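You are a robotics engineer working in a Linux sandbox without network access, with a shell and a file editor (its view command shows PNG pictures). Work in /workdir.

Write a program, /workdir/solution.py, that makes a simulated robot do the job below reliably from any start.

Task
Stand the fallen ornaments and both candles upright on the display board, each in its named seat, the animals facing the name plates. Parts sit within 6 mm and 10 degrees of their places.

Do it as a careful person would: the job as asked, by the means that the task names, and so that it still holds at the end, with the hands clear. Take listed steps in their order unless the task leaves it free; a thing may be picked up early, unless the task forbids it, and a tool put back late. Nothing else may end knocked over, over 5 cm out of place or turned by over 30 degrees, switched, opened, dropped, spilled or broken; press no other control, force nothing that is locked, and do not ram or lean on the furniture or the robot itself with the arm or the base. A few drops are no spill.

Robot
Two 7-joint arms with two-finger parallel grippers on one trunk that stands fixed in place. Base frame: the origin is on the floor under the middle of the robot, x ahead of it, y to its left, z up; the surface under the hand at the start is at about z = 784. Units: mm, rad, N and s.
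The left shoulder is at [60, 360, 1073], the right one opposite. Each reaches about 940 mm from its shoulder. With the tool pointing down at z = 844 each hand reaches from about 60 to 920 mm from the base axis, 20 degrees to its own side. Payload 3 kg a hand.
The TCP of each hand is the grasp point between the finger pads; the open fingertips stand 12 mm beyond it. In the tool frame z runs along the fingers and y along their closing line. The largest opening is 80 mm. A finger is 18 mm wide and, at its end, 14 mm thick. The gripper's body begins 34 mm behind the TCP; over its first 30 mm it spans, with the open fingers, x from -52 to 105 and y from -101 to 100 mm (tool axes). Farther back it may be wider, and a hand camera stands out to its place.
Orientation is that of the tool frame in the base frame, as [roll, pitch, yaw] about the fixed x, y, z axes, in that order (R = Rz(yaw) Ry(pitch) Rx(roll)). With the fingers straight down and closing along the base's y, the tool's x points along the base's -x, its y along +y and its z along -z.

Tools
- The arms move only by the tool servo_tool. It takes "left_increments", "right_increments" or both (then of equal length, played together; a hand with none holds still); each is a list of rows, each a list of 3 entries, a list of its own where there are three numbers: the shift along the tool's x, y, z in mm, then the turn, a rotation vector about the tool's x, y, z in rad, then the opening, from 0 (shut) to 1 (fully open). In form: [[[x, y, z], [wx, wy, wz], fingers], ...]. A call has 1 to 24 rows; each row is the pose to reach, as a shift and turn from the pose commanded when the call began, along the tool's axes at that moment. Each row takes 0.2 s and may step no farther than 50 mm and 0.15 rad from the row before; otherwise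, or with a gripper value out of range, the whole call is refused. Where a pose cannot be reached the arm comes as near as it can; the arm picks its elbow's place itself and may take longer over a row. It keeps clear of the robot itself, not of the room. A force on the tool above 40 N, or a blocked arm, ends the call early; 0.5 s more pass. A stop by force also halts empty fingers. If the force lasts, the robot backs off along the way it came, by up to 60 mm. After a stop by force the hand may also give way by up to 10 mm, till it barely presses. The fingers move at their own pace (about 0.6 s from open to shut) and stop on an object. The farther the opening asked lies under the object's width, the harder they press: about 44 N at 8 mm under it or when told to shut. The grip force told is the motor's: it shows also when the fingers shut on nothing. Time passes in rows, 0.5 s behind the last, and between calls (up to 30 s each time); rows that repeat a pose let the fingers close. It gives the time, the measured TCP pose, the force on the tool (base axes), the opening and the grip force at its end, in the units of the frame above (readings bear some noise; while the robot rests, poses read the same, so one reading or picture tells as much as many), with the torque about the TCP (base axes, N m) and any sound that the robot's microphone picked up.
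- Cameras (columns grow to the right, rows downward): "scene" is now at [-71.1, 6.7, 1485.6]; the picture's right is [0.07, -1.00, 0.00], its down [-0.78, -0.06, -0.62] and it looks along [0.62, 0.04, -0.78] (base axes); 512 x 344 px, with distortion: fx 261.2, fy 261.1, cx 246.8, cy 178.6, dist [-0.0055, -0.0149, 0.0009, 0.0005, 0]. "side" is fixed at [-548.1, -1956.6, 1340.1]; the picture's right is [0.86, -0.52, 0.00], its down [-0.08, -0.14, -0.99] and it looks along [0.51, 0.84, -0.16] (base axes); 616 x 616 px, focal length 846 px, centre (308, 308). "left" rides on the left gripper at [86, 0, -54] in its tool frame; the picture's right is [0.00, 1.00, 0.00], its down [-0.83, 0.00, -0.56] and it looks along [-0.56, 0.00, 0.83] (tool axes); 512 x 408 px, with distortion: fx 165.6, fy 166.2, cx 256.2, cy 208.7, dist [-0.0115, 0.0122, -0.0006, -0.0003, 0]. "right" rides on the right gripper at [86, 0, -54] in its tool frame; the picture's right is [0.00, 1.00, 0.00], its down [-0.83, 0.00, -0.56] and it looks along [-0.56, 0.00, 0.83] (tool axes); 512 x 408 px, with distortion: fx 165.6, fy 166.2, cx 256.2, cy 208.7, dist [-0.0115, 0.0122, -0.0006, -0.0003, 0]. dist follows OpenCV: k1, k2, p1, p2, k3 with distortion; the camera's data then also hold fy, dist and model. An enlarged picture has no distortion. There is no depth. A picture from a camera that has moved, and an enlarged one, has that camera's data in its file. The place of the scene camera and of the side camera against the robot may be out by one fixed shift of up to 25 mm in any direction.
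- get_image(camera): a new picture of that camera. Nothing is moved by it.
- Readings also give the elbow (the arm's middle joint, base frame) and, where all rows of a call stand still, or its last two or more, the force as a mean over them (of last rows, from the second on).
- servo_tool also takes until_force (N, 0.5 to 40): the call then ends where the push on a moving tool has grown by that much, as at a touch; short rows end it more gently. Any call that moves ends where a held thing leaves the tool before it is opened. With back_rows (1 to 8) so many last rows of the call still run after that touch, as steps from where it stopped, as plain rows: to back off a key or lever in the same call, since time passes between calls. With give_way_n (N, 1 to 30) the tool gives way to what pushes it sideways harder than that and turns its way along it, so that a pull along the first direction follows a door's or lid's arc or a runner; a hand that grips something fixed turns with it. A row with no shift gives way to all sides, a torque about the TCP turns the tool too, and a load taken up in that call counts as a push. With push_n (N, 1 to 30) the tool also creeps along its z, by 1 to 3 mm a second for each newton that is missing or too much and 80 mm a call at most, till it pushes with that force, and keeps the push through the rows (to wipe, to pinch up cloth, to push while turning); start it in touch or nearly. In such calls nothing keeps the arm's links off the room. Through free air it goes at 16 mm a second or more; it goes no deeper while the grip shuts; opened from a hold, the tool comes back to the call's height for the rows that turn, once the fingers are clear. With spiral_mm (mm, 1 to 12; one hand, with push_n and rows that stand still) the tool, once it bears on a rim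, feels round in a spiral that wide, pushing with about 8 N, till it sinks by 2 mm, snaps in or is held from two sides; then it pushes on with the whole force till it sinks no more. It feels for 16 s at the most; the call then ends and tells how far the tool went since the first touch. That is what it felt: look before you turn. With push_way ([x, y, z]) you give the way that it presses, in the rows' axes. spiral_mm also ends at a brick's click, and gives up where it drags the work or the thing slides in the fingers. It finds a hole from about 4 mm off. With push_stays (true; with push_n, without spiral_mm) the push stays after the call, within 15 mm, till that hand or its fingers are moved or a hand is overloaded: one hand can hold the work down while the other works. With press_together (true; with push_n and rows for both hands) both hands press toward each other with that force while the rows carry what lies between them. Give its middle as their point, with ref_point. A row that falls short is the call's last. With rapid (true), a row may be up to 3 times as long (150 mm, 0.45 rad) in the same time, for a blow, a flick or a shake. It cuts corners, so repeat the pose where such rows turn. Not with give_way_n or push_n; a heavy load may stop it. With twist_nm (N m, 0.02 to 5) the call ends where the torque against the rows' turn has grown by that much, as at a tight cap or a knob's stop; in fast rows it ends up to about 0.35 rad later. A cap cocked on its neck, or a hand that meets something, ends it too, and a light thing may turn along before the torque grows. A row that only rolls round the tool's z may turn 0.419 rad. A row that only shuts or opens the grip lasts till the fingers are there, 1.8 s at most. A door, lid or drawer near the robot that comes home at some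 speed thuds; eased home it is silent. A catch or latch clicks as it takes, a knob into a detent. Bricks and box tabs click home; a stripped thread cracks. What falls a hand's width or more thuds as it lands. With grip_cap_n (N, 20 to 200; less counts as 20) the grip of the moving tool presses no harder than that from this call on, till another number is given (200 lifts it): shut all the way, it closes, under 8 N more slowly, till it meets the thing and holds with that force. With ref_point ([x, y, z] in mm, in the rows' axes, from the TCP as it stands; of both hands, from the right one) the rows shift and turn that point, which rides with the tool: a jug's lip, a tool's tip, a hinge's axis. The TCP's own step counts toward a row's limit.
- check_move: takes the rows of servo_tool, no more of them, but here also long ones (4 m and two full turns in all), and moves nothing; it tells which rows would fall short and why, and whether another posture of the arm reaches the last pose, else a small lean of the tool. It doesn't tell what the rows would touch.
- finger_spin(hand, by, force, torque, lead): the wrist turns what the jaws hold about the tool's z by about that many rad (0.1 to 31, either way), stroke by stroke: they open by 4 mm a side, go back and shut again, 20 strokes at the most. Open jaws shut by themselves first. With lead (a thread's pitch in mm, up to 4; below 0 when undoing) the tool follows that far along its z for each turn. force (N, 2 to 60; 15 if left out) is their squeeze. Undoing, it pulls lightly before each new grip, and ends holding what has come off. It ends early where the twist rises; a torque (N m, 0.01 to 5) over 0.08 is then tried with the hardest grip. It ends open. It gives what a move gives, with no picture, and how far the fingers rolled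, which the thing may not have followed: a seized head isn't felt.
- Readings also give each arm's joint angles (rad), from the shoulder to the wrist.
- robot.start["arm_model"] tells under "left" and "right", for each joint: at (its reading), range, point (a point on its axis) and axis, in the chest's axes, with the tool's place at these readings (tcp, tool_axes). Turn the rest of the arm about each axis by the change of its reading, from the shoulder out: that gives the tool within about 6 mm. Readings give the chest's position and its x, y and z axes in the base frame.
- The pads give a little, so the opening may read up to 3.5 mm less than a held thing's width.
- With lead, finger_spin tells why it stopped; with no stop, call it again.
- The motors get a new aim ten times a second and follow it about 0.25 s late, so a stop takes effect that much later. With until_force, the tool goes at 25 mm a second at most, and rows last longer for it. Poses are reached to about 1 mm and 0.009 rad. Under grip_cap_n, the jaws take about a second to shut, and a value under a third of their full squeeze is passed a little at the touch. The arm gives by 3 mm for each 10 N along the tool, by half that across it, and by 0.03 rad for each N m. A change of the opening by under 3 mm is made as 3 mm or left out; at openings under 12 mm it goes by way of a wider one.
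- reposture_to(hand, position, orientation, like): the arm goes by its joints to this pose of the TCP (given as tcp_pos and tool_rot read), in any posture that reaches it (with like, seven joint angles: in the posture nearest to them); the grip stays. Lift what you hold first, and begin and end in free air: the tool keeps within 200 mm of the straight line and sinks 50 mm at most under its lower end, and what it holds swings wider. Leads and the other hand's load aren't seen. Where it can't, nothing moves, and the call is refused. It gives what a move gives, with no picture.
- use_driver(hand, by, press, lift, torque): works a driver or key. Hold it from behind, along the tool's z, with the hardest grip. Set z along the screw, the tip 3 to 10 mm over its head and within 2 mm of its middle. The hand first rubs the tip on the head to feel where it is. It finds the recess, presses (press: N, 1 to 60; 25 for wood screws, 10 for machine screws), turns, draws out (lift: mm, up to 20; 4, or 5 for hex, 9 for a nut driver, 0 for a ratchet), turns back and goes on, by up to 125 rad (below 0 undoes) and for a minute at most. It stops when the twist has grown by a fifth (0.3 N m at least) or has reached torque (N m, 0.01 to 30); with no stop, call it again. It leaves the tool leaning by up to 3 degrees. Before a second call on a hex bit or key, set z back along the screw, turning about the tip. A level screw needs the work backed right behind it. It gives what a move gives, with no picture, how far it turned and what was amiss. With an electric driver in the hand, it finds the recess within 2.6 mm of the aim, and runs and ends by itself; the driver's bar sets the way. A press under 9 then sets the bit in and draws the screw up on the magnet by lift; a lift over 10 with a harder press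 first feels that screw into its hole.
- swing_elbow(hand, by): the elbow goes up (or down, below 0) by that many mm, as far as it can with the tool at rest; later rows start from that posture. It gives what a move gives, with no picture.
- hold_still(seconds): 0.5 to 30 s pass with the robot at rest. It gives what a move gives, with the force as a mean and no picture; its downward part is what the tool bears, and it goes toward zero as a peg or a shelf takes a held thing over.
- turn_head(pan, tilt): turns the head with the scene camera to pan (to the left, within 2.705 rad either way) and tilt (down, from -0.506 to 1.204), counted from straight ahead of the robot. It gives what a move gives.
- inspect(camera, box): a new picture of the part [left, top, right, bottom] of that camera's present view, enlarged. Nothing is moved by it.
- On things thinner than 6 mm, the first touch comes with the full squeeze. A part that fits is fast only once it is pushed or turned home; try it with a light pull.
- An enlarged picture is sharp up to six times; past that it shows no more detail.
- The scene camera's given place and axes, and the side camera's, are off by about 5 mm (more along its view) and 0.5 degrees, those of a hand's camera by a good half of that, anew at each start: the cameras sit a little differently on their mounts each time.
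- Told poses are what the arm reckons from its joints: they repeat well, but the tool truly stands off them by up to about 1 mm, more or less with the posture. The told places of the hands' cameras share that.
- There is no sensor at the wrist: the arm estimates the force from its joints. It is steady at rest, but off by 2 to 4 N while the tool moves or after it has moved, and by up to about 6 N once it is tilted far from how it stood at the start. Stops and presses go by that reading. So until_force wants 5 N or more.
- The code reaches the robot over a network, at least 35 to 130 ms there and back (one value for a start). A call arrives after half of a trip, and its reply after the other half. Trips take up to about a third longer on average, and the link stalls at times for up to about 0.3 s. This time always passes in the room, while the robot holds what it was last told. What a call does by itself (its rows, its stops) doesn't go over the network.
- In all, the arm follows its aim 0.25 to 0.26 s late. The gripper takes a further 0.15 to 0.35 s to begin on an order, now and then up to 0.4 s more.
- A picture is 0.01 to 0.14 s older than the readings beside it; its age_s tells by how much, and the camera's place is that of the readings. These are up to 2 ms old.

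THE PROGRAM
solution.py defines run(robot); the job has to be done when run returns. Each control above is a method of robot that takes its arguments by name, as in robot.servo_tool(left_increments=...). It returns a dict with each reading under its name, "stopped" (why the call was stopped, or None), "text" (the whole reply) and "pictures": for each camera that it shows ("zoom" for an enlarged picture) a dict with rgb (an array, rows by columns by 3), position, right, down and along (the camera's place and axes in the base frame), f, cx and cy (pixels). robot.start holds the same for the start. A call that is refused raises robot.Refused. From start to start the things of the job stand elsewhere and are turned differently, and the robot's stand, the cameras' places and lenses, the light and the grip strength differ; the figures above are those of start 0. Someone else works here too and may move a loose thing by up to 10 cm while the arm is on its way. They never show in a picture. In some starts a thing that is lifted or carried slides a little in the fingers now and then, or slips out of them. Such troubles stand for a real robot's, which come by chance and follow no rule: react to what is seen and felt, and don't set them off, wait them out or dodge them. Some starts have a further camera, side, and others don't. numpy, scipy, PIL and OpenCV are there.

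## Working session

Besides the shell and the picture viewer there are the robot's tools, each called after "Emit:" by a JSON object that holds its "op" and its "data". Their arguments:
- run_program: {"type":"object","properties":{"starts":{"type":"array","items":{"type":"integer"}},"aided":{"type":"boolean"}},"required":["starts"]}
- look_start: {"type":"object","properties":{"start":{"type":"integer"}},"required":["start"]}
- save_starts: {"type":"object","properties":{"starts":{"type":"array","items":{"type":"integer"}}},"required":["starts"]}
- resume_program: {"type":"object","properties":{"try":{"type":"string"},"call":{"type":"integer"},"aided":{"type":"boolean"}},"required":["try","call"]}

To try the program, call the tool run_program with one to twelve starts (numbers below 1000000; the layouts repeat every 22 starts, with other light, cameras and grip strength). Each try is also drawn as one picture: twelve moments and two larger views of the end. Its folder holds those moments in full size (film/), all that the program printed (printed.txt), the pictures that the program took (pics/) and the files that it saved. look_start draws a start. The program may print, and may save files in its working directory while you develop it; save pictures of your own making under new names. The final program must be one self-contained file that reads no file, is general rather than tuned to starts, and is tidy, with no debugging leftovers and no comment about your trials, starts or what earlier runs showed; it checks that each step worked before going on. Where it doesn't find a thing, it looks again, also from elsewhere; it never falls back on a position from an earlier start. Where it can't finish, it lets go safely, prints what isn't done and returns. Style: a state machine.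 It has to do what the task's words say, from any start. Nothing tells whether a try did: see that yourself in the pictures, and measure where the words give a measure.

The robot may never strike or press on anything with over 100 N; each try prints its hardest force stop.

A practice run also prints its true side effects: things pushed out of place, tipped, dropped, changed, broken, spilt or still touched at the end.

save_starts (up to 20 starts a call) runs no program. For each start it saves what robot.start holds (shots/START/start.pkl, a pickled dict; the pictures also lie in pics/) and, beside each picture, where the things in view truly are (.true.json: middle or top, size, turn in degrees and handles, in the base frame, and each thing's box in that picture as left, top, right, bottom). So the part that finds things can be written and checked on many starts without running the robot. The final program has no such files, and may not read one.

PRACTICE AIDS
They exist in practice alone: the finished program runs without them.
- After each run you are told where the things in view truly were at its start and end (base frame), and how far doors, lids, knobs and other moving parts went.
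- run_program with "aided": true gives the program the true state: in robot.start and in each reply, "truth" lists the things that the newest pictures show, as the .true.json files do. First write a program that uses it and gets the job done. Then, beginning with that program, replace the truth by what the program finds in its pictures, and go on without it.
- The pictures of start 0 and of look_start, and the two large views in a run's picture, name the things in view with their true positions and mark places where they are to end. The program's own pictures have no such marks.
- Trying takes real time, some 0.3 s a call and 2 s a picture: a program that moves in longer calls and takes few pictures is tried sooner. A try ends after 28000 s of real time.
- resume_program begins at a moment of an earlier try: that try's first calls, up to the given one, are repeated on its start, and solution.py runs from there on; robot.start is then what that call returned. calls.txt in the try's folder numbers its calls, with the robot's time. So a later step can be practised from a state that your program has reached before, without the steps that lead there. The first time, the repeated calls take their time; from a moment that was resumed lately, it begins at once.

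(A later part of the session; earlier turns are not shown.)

Emit:
{"op": "run_program", "data": {"starts": [3,5,14,7,9,21], "aided": true}}

```text
start 3: the program ran to its end; ended at 394 s after 230 calls; force stops 0; side effects: none; picture: runs/052_start3/film.png
truly, at the start (base frame, mm): room spray bottle middle [679.0, 190.0, 806.0], turned -85.0 degrees; toy panda middle [677.0, 75.0, 807.0], turned -2.0 degrees; toy rhino middle [677.0, -43.0, 809.0], turned -171.0 degrees; gold candle middle [833.0, 207.0, 809.0], turned -86.0 degrees; gold candle middle [809.0, 63.0, 815.0], turned -107.0 degrees; toy lion middle [677.0, 302.0, 803.0], turned 6.0 degrees; toy tiger middle [852.0, -46.0, 801.0], turned 165.0 degrees; artificial flower pot middle [763.0, -225.0, 877.0], turned -104.0 degrees; display board middle [518.0, 65.0, 792.0], turned -90.0 degrees; lighter trigger middle [472.0, 893.0, 794.0], slid to -0.0 (shut 0.0, open 7.0); candle snuffer middle [537.0, 709.0, 802.0], turned -88.0 degrees; gas lighter middle [475.0, 863.0, 794.0], turned -90.0 degrees
truly, at the end (base frame, mm): room spray bottle middle [679.0, 190.0, 806.0], turned -85.0 degrees; toy panda middle [677.0, 75.0, 807.0], turned -2.0 degrees; toy rhino middle [677.0, -43.0, 809.0], turned -171.0 degrees; gold candle middle [528.0, 22.0, 826.0], turned -10.0 degrees; gold candle middle [809.0, 63.0, 815.0], turned -107.0 degrees; toy lion middle [677.0, 302.0, 803.0], turned 6.0 degrees; toy tiger middle [852.0, -46.0, 801.0], turned 165.0 degrees; artificial flower pot middle [763.0, -225.0, 877.0], turned -104.0 degrees
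truly, parts that move: lighter trigger slides from 0 (shut) to 7 (open) mm: -0 at the start, -0 to -0 on the way, -0 at the end; air freshener lid turns from 0 (shut) to 92 (open) degrees: -0 at the start, -0 to -0 on the way, -0 at the end; air freshener lid catch slides from 0 (shut) to 4 (open) mm: -0 at the start, -0 to -0 on the way, -0 at the end; spray button slides from 0 (shut) to 2 (open) mm: -0 at the start, -0 to -0 on the way, -0 at the end; socket switch turns from -6 (shut) to 6 (open) degrees: -6 at the start, -6 to -6 on the way, -6 at the end; air freshener switch slides from 0 (shut) to 14 (open) mm: 0 at the start, 0 to 0 on the way, 0 at the end
the candle stands in its seat
Not done: panda, rhino, lion, spray, candle, tiger, pot

start 5: the program ran to its end; ended at 477 s after 277 calls; force stops 0; side effects: none; picture: runs/052_start5/film.png
truly, at the start (base frame, mm): room spray bottle middle [677.0, 185.0, 806.0], turned -84.0 degrees; toy panda middle [677.0, 70.0, 807.0], turned -1.0 degrees; toy rhino middle [678.0, -48.0, 809.0], turned -171.0 degrees; gold candle middle [841.0, 238.0, 809.0], turned -116.0 degrees; gold candle middle [798.0, 65.0, 815.0], turned -94.0 degrees; toy lion middle [674.0, 297.0, 803.0], turned 6.0 degrees; toy tiger middle [869.0, -29.0, 801.0], turned 165.0 degrees; artificial flower pot middle [763.0, -225.0, 877.0], turned -104.0 degrees; lighter trigger middle [472.0, 893.0, 794.0], slid to -0.0 (shut 0.0, open 7.0); candle snuffer middle [537.0, 708.0, 802.0], turned -88.0 degrees; gas lighter middle [475.0, 862.0, 794.0], turned -90.0 degrees; display board middle [518.0, 65.0, 792.0], turned -90.0 degrees
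truly, at the end (base frame, mm): room spray bottle middle [677.0, 185.0, 806.0], turned -84.0 degrees; toy panda middle [677.0, 70.0, 807.0], turned -1.0 degrees; toy rhino middle [678.0, -48.0, 809.0], turned -171.0 degrees; gold candle middle [529.0, 23.0, 826.0], turned 28.0 degrees; gold candle middle [798.0, 65.0, 815.0], turned -94.0 degrees; toy lion middle [674.0, 297.0, 803.0], turned 6.0 degrees; toy tiger middle [869.0, -29.0, 801.0], turned 165.0 degrees; artificial flower pot middle [763.0, -225.0, 877.0], turned -104.0 degrees
truly, parts that move: lighter trigger slides from 0 (shut) to 7 (open) mm: -0 at the start, -0 to -0 on the way, -0 at the end; air freshener lid turns from 0 (shut) to 92 (open) degrees: -0 at the start, -0 to -0 on the way, -0 at the end; socket switch turns from -6 (shut) to 6 (open) degrees: -6 at the start, -6 to -6 on the way, -6 at the end; small spray bottle trigger turns from 0 (shut) to 20 (open) degrees: -0 at the start, -0 to -0 on the way, -0 at the end; air freshener lid catch slides from 0 (shut) to 4 (open) mm: -0 at the start, -0 to -0 on the way, -0 at the end; spray button slides from 0 (shut) to 2 (open) mm: -0 at the start, -0 to -0 on the way, -0 at the end
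the candle stands in its seat
Not done: panda, rhino, lion, spray, candle, tiger, pot

start 14: the program ran to its end; ended at 578 s after 320 calls; force stops 0; side effects: none; picture: runs/052_start14/film.png
truly, at the start (base frame, mm): room spray bottle middle [679.0, 197.0, 806.0], turned -86.0 degrees; toy panda middle [675.0, 82.0, 807.0], turned -3.0 degrees; toy rhino middle [672.0, -35.0, 809.0], turned -173.0 degrees; gold candle middle [815.0, 262.0, 809.0], turned -74.0 degrees; gold candle middle [817.0, 109.0, 815.0], turned -73.0 degrees; toy lion middle [679.0, 309.0, 803.0], turned 5.0 degrees; toy tiger middle [864.0, -30.0, 801.0], turned 154.0 degrees; artificial flower pot middle [763.0, -225.0, 877.0], turned -104.0 degrees; lighter trigger middle [472.0, 893.0, 794.0], slid to -0.0 (shut 0.0, open 7.0); candle snuffer middle [537.0, 708.0, 802.0], turned -88.0 degrees; gas lighter middle [475.0, 862.0, 794.0], turned -90.0 degrees; display board middle [518.0, 65.0, 792.0], turned -90.0 degrees
truly, at the end (base frame, mm): room spray bottle middle [679.0, 197.0, 806.0], turned -86.0 degrees; toy panda middle [675.0, 82.0, 807.0], turned -3.0 degrees; toy rhino middle [672.0, -35.0, 809.0], turned -173.0 degrees; gold candle middle [529.0, 105.0, 826.0], turned 1.0 degrees; gold candle middle [817.0, 109.0, 815.0], turned -73.0 degrees; toy lion middle [679.0, 309.0, 803.0], turned 5.0 degrees; toy tiger middle [864.0, -30.0, 801.0], turned 154.0 degrees; artificial flower pot middle [763.0, -225.0, 877.0], turned -104.0 degrees
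truly, parts that move: lighter trigger slides from 0 (shut) to 7 (open) mm: -0 at the start, -0 to -0 on the way, -0 at the end; air freshener lid turns from 0 (shut) to 92 (open) degrees: -0 at the start, -0 to -0 on the way, -0 at the end; socket switch turns from -6 (shut) to 6 (open) degrees: -6 at the start, -6 to -6 on the way, -6 at the end
verify: the candle does not stand in its seat
the candle stands in its seat
Not done: panda, rhino, lion, spray, candle, tiger, pot

start 7: the program ran to its end; ended at 593 s after 340 calls; force stops 1, the hardest at 40 N; side effects: none; picture: runs/052_start7/film.png
truly, at the start (base frame, mm): room spray bottle middle [678.0, 211.0, 806.0], turned -84.0 degrees; toy panda middle [678.0, 95.0, 807.0], turned -1.0 degrees; toy rhino middle [680.0, -22.0, 809.0], turned -170.0 degrees; gold candle middle [812.0, 201.0, 809.0], turned -95.0 degrees; gold candle middle [821.0, 89.0, 815.0], turned -62.0 degrees; toy lion middle [674.0, 322.0, 803.0], turned 7.0 degrees; toy tiger middle [855.0, -26.0, 801.0], turned 148.0 degrees; artificial flower pot middle [763.0, -225.0, 877.0], turned -104.0 degrees; lighter trigger middle [472.0, 893.0, 794.0], slid to -0.0 (shut 0.0, open 7.0); candle snuffer middle [537.0, 708.0, 802.0], turned -88.0 degrees; gas lighter middle [475.0, 862.0, 794.0], turned -90.0 degrees; display board middle [518.0, 65.0, 792.0], turned -90.0 degrees
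truly, at the end (base frame, mm): room spray bottle middle [529.0, 354.0, 849.0], turned 90.0 degrees; toy panda middle [678.0, 95.0, 807.0], turned -1.0 degrees; toy rhino middle [680.0, -22.0, 809.0], turned -170.0 degrees; gold candle middle [528.0, 22.0, 826.0], turned 35.0 degrees; gold candle middle [528.0, 107.0, 826.0], turned -61.0 degrees; toy lion middle [674.0, 322.0, 803.0], turned 7.0 degrees; toy tiger middle [855.0, -26.0, 801.0], turned 148.0 degrees; artificial flower pot middle [763.0, -225.0, 877.0], turned -104.0 degrees
truly, parts that move: lighter trigger slides from 0 (shut) to 7 (open) mm: -0 at the start, -0 to -0 on the way, -0 at the end; air freshener lid turns from 0 (shut) to 92 (open) degrees: -0 at the start, -0 to -0 on the way, -0 at the end; socket switch turns from -6 (shut) to 6 (open) degrees: -6 at the start, -6 to -6 on the way, -6 at the end; small spray bottle trigger turns from 0 (shut) to 20 (open) degrees: -0 at the start, -0 to -0 on the way, -0 at the end
the candle stands in its seat
the candle stands in its seat
the spray stands in its seat
Not done: panda, rhino, lion, tiger, pot

start 9: the program ran to its end; ended at 339 s after 186 calls; force stops 0; side effects: none; picture: runs/052_start9/film.png
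truly, at the start (base frame, mm): room spray bottle middle [674.0, 191.0, 806.0], turned -85.0 degrees; toy panda middle [672.0, 75.0, 807.0], turned -2.0 degrees; toy rhino middle [671.0, -42.0, 809.0], turned -172.0 degrees; gold candle middle [816.0, 171.0, 809.0], turned -53.0 degrees; gold candle middle [815.0, 79.0, 815.0], turned -92.0 degrees; toy lion middle [672.0, 302.0, 803.0], turned 6.0 degrees; toy tiger middle [851.0, -45.0, 801.0], turned 159.0 degrees; artificial flower pot middle [763.0, -225.0, 877.0], turned -104.0 degrees; display board middle [518.0, 65.0, 792.0], turned -90.0 degrees; lighter trigger middle [472.0, 893.0, 794.0], slid to -0.0 (shut 0.0, open 7.0); candle snuffer middle [537.0, 708.0, 802.0], turned -88.0 degrees; gas lighter middle [475.0, 862.0, 794.0], turned -90.0 degrees; flat tray middle [672.0, 130.0, 788.0], turned -90.0 degrees
truly, at the end (base frame, mm): room spray bottle middle [674.0, 191.0, 806.0], turned -85.0 degrees; toy panda middle [672.0, 75.0, 807.0], turned -2.0 degrees; toy rhino middle [671.0, -42.0, 809.0], turned -172.0 degrees; gold candle middle [530.0, 22.0, 826.0], turned -115.0 degrees; gold candle middle [815.0, 79.0, 815.0], turned -92.0 degrees; toy lion middle [672.0, 302.0, 803.0], turned 6.0 degrees; toy tiger middle [851.0, -45.0, 801.0], turned 159.0 degrees; artificial flower pot middle [763.0, -225.0, 877.0], turned -104.0 degrees
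truly, parts that move: lighter trigger slides from 0 (shut) to 7 (open) mm: -0 at the start, -0 to -0 on the way, -0 at the end; air freshener lid turns from 0 (shut) to 92 (open) degrees: -0 at the start, -0 to -0 on the way, -0 at the end; small spray bottle trigger turns from 0 (shut) to 20 (open) degrees: -0 at the start, -0 to -0 on the way, -0 at the end; socket switch turns from -6 (shut) to 6 (open) degrees: -6 at the start, -6 to -6 on the way, -6 at the end; air freshener lid catch slides from 0 (shut) to 4 (open) mm: -0 at the start, -0 to -0 on the way, -0 at the end; spray button slides from 0 (shut) to 2 (open) mm: -0 at the start, -0 to -0 on the way, -0 at the end
the candle stands in its seat
Not done: panda, rhino, lion, spray, candle, tiger, pot

start 21: the program ran to its end; ended at 337 s after 200 calls; force stops 0; side effects: none; picture: runs/052_start21/film.png
truly, at the start (base frame, mm): room spray bottle middle [674.0, 191.0, 806.0], turned -85.0 degrees; toy panda middle [672.0, 75.0, 807.0], turned -2.0 degrees; toy rhino middle [671.0, -42.0, 809.0], turned -172.0 degrees; gold candle middle [828.0, 243.0, 809.0], turned -49.0 degrees; gold candle middle [799.0, 116.0, 815.0], turned -87.0 degrees; toy lion middle [672.0, 302.0, 803.0], turned 6.0 degrees; toy tiger middle [868.0, -25.0, 801.0], turned 154.0 degrees; artificial flower pot middle [763.0, -225.0, 877.0], turned -104.0 degrees; display board middle [518.0, 65.0, 792.0], turned -90.0 degrees; candle snuffer middle [537.0, 708.0, 802.0], turned -88.0 degrees; gas lighter middle [475.0, 862.0, 794.0], turned -90.0 degrees
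truly, at the end (base frame, mm): room spray bottle middle [674.0, 191.0, 806.0], turned -85.0 degrees; toy panda middle [672.0, 75.0, 807.0], turned -2.0 degrees; toy rhino middle [671.0, -42.0, 809.0], turned -172.0 degrees; gold candle middle [528.0, 23.0, 826.0], turned 12.0 degrees; gold candle middle [799.0, 116.0, 815.0], turned -87.0 degrees; toy lion middle [672.0, 302.0, 803.0], turned 6.0 degrees; toy tiger middle [868.0, -25.0, 801.0], turned 154.0 degrees; artificial flower pot middle [763.0, -225.0, 877.0], turned -104.0 degrees
truly, parts that move: air freshener lid turns from 0 (shut) to 92 (open) degrees: -0 at the start, -0 to -0 on the way, -0 at the end; socket switch turns from -6 (shut) to 6 (open) degrees: -6 at the start, -6 to -6 on the way, -6 at the end; small spray bottle trigger turns from 0 (shut) to 20 (open) degrees: -0 at the start, -0 to -0 on the way, -0 at the end
the candle stands in its seat
Not done: panda, rhino, lion, spray, candle, tiger, pot
```

```bash
cd /workdir && for k in 3 5 14 7 9 21; do echo == $k; cut -c1-150 runs/052_start$k/log.txt | awk '/PUSH/{p=1} p' | grep "^PUSH\|plan .*drag\|plan .*shift\|plan .*clear\|TROUBLE\|passed its" | tail -8; done; grep -B6 -A3 "passed its" runs/052_start7/log.txt | cut -c1-200; grep -B12 -A6 "does not stand" runs/052_start14/log.txt | cut -c1-220
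```

```text
== 3
PUSH [833. 206. 808.] [802. 203. 806. -87.   1. -85.] 66.0
PUSH [890. 222. 808.] [859. 220. 808. -90.   1. -85.] 7.0
PUSH done; can be gripped: False
   plan candle left drag cost 1.9 [875. 222. 851. 133.   0. 135.] None
   plan candle left drag cost 1.5 [870. 221. 851. 133.   0. 135.] None
   plan candle left drag cost 1.5 [868. 217. 851. 133.   0. 135.] None
   plan candle left shift cost 10.8 [ 877.  209.  813. -179.  -39.   33.] at [ 2. -5. 28.] lean 124 w 69
== 5
PUSH [885. 228. 807.] [ 858.  242.  807.  -90.   -0. -117.] 15.0
PUSH [886. 226. 807.] [ 859.  241.  807.  -90.   -1. -118.] 16.0
PUSH [891. 231. 806.] [ 864.  246.  806.  -90.   -1. -118.] 9.0
PUSH [896. 239. 806.] [ 868.  253.  806.  -90.   -1. -117.] 2.0
PUSH done; can be gripped: False
   plan candle left drag cost 1.7 [881. 240. 843. 180. -62.  30.] None
   plan candle left drag cost 1.4 [879. 244. 845. 180. -54.  30.] None
   plan candle left drag cost 0.8 [875. 230. 847. 180. -47.  30.] None
== 14
PUSH [787. 176. 811.] [ 780.  205.  819. -104.   -0. -166.] 121.0
PUSH [797. 183. 808.] [ 786.  211.  815. -102.    0. -159.] 108.0
PUSH [814. 196. 805.] [ 804.  225.  807.  -93.   -1. -161.] 87.0
PUSH [823. 200. 805.] [ 813.  230.  807.  -93.   -2. -161.] 77.0
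PUSH [831. 205. 806.] [ 820.  234.  809.  -95.    0. -158.] 68.0
PUSH [837. 208. 806.] [ 825.  237.  808.  -94.    0. -158.] 61.0
PUSH done; can be gripped: True
   TROUBLE the candle does not stand in its seat
== 7
PUSH [804. 134. 803.] [750. 129. 805.  92.  -1.  95.] 115.0
      stop 227 servo_tool left stopped in row 5 (left hand): the force on the tool passed its limit a [804.3 133.7 834.2] [-0.4 -1.6 -0.2]
   TROUBLE stopped in row 5 (left hand): the force on the tool passed its limit at 40 N (the readings are from after the stop); the commanded pose is 
PUSH trouble stopped in row 5 (left hand): the force on the tool passed its limit at 40 N (the readings are from after the stop); the commanded pose i
PUSH [805. 134. 802.] [752. 129. 804.  91.  -1.  96.] 113.0
PUSH [848. 177. 803.] [794. 172. 804.  91.  -4.  95.] 53.0
PUSH [884. 213. 804.] [830. 208. 804.  91.  -2.  96.] 2.0
PUSH done; can be gripped: True
== 9
PUSH [815. 170. 806.] [790. 151. 803. -85.   1. -53.] 89.0
PUSH [866. 203. 808.] [841. 184. 808. -90.   1. -53.] 29.0
PUSH [896. 212. 806.] [871. 194. 807. -92.   1. -54.] 5.0
PUSH done; can be gripped: False
   plan candle left drag cost 3.3 [ 888.  207.  849. -126.   -0.  -60.] None
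== 21
PUSH [828. 242. 806.] [805. 221. 804. -86.   1. -49.] 62.0
PUSH [876. 251. 806.] [853. 231. 806. -91.   1. -50.] 21.0
PUSH [885. 239. 806.] [861. 219. 806. -91.   1. -50.] 6.0
PUSH done; can be gripped: True
   plan candle left shift cost 5.1 [ 885.  240.  805. -180.   19. -170.] at [-0.  0. 31.] lean 107 w 68
PUSH [804. 134. 803.] [750. 129. 805.  92.  -1.  95.] 115.0
   tool left [ 0.17  0.   -0.98] [0. 1. 0.]
drag spray call 221 view 80 t 369 real 524
      line 225 False [802.8 133.  843.6] [-0.2 -0.2  0.1] [-0.5, -0.8, 0.8]
      stop 226 servo_tool left stopped in row 20 (left hand): the force on the tool changed by as muc [804.  132.5 834.3] [-0.2 -1.1  1. ]
      line 226 True [804.  132.5 834.3] [ 1.  -0.7  8.8] [-0.2, -1.1, 1.0]
      stop 227 servo_tool left stopped in row 5 (left hand): the force on the tool passed its limit a [804.3 133.7 834.2] [-0.4 -1.6 -0.2]
   TROUBLE stopped in row 5 (left hand): the force on the tool passed its limit at 40 N (the readings are from after the stop); the commanded pose is now the measured one
PUSH trouble stopped in row 5 (left hand): the force on the tool passed its limit at 40 N (the readings are from after the stop); the commanded pose is now the measured one
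recover spray call 227 view 80 t 389 real 539
survey spray call 229 view 80 t 393 real 542
   panda [680.  95. 807.]; rhino [683. -23. 808.]; lion [679. 323. 801.]; spray [804. 134. 803.]; candle SEAT; candle SEAT; tiger [857. -27. 803.]; pot [ 659. -157.  818.]
place candle call 226 view 68 t 436 real 527
   watch (np.float64(4.1), array([126., 219.,  62.])) 0.5s
   load candle [69, 70] [0.66 0.62] moved [ 0.7 -0.8 -1.3  0.4  0.3  0. ] err[ 1.   0.2 -2.4] tilt 0/175 yaw -60/-32.0 w 50.6 0.9s
   load candle [71, 72] [0.66 0.63] moved [ 0.6 -0.9 -1.3  0.2  0.  -0. ] err[ 1.8  0.4 -1. ] tilt 0/176 yaw -60/-32.0 w 50.6 0.7s
   load candle [73, 74] [0.66 0.61] moved [-0.  -0.1 -0.3  0.2  0.5  0. ] err[ 2.2  0.5 -1.4] tilt 1/176 yaw -60/-32.0 w 50.6 0.7s
      stop 246 servo_tool right stopped in row 8 (right hand): the force on the tool changed by as muc [527.9  22.3 838.8] [-1.3  0.5 -1.2]
      stop 247 servo_tool right stopped in row 4 (right hand): the force on the tool changed by as muc [527.   22.6 838.6] [-1.4  0.1 -2.6]
   lower -0.0 [-0.6 -0.6  0.  -0.2 -0.1  0. ] [-1.4, 0.1, -2.6]
   load candle [75, 76] [0.57 0.65] moved [-0.7  0.5  0.3 -0.2 -1.3 -0. ] err[ 0.7  0.7 -1.5] tilt 1/178 yaw -60/-32.0 w 50.2 3.0s
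   sits True [-2.  -1.4 -0.3 -1.1  1.  -0. ] err[ 0.7  0.7 -1.5] tilt 1/178 yaw -60/-32.0
verify candle call 253 view 79 t 468 real 578
   locate candle [77, 78] [0.66 0.61] moved [  2.61 178.88] err[ 0.4  0.4 -3. ] tilt 179/180 yaw -61/-32.0
   TROUBLE the candle does not stand in its seat
recover candle call 253 view 79 t 468 real 582
survey candle call 253 view 79 t 468 real 582
   panda [676.  82. 807.]; rhino [676. -36. 807.]; lion [683. 310. 801.]; spray [681. 198. 804.]; candle [819. 109. 817.]; candle [527.  24. 823.]; tiger [867. -30. 802.]; pot [ 660. -158.  817.]
choose  call 258 view 80 t 479 real 591
   locate candle [81, 80] [0.93 0.84] moved [3.39 2.25] err[ 0.6 -0.9  0.1] tilt 179/180 yaw -61/-32.0
   plan candle right pass cost 5.4 [ 528.   23.  826. -180.   -1. -121.] at [ 0.  0. 32.] lean 180 w 50
```

```bash
cd /workdir && awk '{print length}' /tmp/solution_049.py | sort -n | tail -3; python3 - <<'E'
s=open('src/70_plans.py').read()
a=s.index('def fingertip_poses')
s=s[:a]+'''def fingertip_poses(thing):
    """Leaning tool poses that rest the lowest edge of the shut fingertips on top of a thing, near its middle."""
    balls = thing.balls
    lengthwise = np.linalg.svd(balls[:, :2] - balls[:, :2].mean(0), full_matrices=False)[2][0]
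    spots = apply(thing.pose, thing.shape.grips[0][0])[:2] + np.outer((0, 8, -8, 16, -16), lengthwise)
    domes = balls[:, 3] ** 2 - np.maximum(0, cdist(spots, balls[:, :2]) - 6) ** 2
    heights = np.where(domes > 0, balls[:, 2] + np.sqrt(np.abs(domes)), 0).max(1)
    attitudes = itertools.product(range(0, 360, 15), (25, 33, 40, 47, 54, 62, 70), range(0, 360, 90))
    tools = np.array([hanging((0, 0, 0), yaw, lean) @ pose(turn(Z, roll)) for yaw, lean, roll in attitudes])
    tips = apply(tools, [(x, y, FINGERTIP) for x in (-9, 9) for y in (-14, 14)])
    tools[:, :3, 3] = [-corners[np.argsort(corners[:, 2])[:2]].mean(0) for corners in tips]
    return np.vstack([shifted(tools, (*spot, height)) for spot, height in zip(spots, heights)])


def freeing_pulls(cell, thing):
    """Shifts along the table that give a hand more room over the thing and keep it off the loose tray, the best first."""
    others = Obstacles([(cell.room, *box) for box in FURNITURE[1:]], cell.screens(thing))
    tray, least = Obstacles([(cell.room, *TRAY_BOX)], []), min(5, others.ball_gap(thing.balls[None])[0])
    pulls = np.array([turn(Z, yaw) @ X * length for length in DRAG_LENGTHS for yaw in range(0, 360, 30)])
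    overhead = others.ball_gap(np.array([[(*(thing.centre + pull + Z * 110), 0)] for pull in (0 * X, *pulls)]))
    costs = crowding(overhead[1:] - overhead[0], 12, max(DRAG_LENGTHS))
    for part in (0.3, 0.6, 1):
        places = np.array([shifted(thing.pose, pull * part) for pull in pulls])
        balls = move_balls(places, thing.shape.balls)
        costs += edge_costs(cell, thing.shape, places)
        costs[(others.ball_gap(balls) < least) | (tray.ball_gap(balls) < 0)] = np.inf
    return pulls[np.argsort(costs)[:np.isfinite(costs).sum()]]


def plan_drag(cell, thing):
    """For a thing that cannot be gripped where it lies: a reach that sets the fingertips on it to draw it to a place."""
    if plan_pick(cell, thing, ("clear",)):
        return None
    obstacles, tools = cell.obstacles(without=thing), fingertip_poses(thing)
    tips_first = clearance(cell.obstacles(), shifted(tools, Z * 6)[:, None], 0) > 1
    tools = tools[tips_first & (clearance(obstacles, tools[:, None], 0) > 3)]
    for pull in freeing_pulls(cell, thing)[:4] if len(tools) else ():
        ways = np.stack([shifted(tools, shift) for shift in (Z * HOVER + pull / 2, pull, pull / 2, Z * DRAG_HOVER, 0 * Z)], 1)
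        costs = crowding(clearance(obstacles, ways, 0), 3, 15) + np.linalg.norm(tools[:, :2, 3] - thing.centre[:2], axis=1) / 15
        found = [next(reaches(hand, ways, costs, cell.obstacles(hand, parked=True)), None) for hand in cell.hands.values()]
        if any(found):
            reach = min(filter(None, found), key=lambda one: one.cost)
            reach.place = shifted(thing.pose, pull)
            return reach
    return None
'''
s=s.replace('DRAG_LENGTHS = (60.0, 30.0)\n','DRAG_LENGTHS, DRAG_HOVER = (60.0, 30.0), 9.0\n')
open('src/70_plans.py','w').write(s)
s=open('src/80_skills.py').read()
s=s.replace('''    if hand.line(shifted(reach.goal, Z * 9), 4, TOUCH_N) or hand.feel(shifted(reach.goal, -Z * 9), 0.8) < 1.5:
''','''    if hand.line(shifted(reach.goal, Z * DRAG_HOVER), 4, TOUCH_N) or hand.feel(shifted(reach.goal, -Z * DRAG_HOVER), 0.8) < 1.5:
''')
open('src/80_skills.py','w').write(s)
E
tools/build.sh; awk '{print length}' solution.py | sort -n | tail -3; diff /tmp/solution_049.py solution.py | grep -v "^> *$" | head -150 | grep -v "^> .*" ; sed -n 1,25p solution.py; sed -n '/^def drag_out/,/^def sits_in/p' solution.py; time tools/run.sh dev/w1.py
```

```text
134
134
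135
2769 /workdir/solution.py
134
134
135
655a656
2065a2067
2345a2348,2394
2348a2398
2497a2548,2563
2523c2589
< WAYS_TO_SEAT, LAY, CLEAR, SHIFT = ("seat", "stand", "pass"), ("lay",), ("clear",), ("shift",)
---
2583c2649
<                   (due, LAY, 1), (due, SHIFT, 1), (due, CLEAR, 1), (self.hindering(able, due), CLEAR, 2),
---
2596c2662,2663
<             self.reach, self.replans = plan_pick(self.cell, self.thing, self.purposes), 0
---
2598c2665
<                 return self.pick
---
2617a2685,2688
"""Stands the fallen ornaments and both candles in their named seats on the display board.

The cameras are first set true on the board. Each thing is then found by fitting a model of its form
to the pictures, gripped where there is room, turned upright (by way of the table or the other hand
where one grip cannot do it), lowered into its seat by sight and touch, and checked there.

Units are mm, N and s; angles are in degrees, save for joints and twists (rad). A pose is a 4 x 4 matrix.
"""
import collections
import functools
import itertools
import math

import cv2
import numpy as np
from scipy import ndimage
from scipy.sparse.csgraph import dijkstra
from scipy.spatial.distance import cdist
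from scipy.spatial.transform import Rotation


class Trouble(Exception):
    """A step did not work; the state machine recovers and looks again."""


def drag_out(thing, reach):
    """Presses lightly on top of the thing with the shut fingers and draws it along the table to the reach's place."""
    hand = reach.hand
    hand.other.park()
    hand.open(0)
    reach.enter()
    thing.picks["drag"] += 1
    if hand.line(shifted(reach.goal, Z * DRAG_HOVER), 4, TOUCH_N) or hand.feel(shifted(reach.goal, -Z * DRAG_HOVER), 0.8) < 1.5:
        raise Trouble(f"the {hand.name} hand did not meet the top of the {thing.name}")
    hand.line(shifted(hand.tool, -Z * DRAG_PRESS))
    start = hand.tool
    hand.line(shifted(start, (reach.place - thing.pose)[:3, 3]), 4, DRAG_N)
    thing.pose = shifted(thing.pose, (hand.tool - start)[:3, 3] * (1, 1, 0))
    hand.line(reach.entry, 6, PULL_N)


def sits_in(cell, seat, frame):
1.7759859561920166
left 2.0436485780460187 [[  0.    -0.59   0.81 890.3 ]
 [ -1.    -0.     0.   221.88]
 [  0.    -0.81  -0.59 853.59]
 [  0.     0.     0.     1.  ]] [-51.96 -30.     0.  ] [[ 0.48  0.96 -0.25  1.51  0.65 -0.24  1.3 ]
 [ 0.46  1.   -0.16  1.56  0.64 -0.35  1.29]
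 [ 0.43  1.05 -0.19  1.45  0.62 -0.29  1.3 ]
 [ 0.41  1.1  -0.23  1.34  0.61 -0.21  1.32]
 [ 0.41  1.12 -0.22  1.32  0.61 -0.22  1.32]]
real	0m2.791s
user	0m2.177s
sys	0m0.308s
```

```bash
cd /workdir && PYTHONPATH=tools python3 - <<'E'
from sub import *
sub('src/90_job.py','each with the purposes to pick it up for.','each with the purposes to move it for.')
sub('src/10_geometry.py','''where one grip cannot do it), lowered into its seat by sight and touch, and checked there.
''','''where one grip cannot do it), lowered into its seat by sight and touch, and checked there. A thing that
lies too near the wall to be gripped is first drawn out with the fingertips.
''')
E
tools/build.sh; cp solution.py /tmp/solution_053.py; cp -r src /tmp/src_bak_053; python3 -m pyflakes solution.py 2>/dev/null | head; grep -n "open(\|pickle\|truth\|time\.\|print(" solution.py | grep -v "hand.open\|def open\|taker.open"
```

```text
2770 /workdir/solution.py
2612:                print(f"{state.__name__}: {trouble}")
2731:            print(f"the {thing.name} stands in its seat")
2764:                print(f"finish: {trouble}")
2766:        print("Not done: " + ", ".join(undone) if undone else "All things stand in their seats.")
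```

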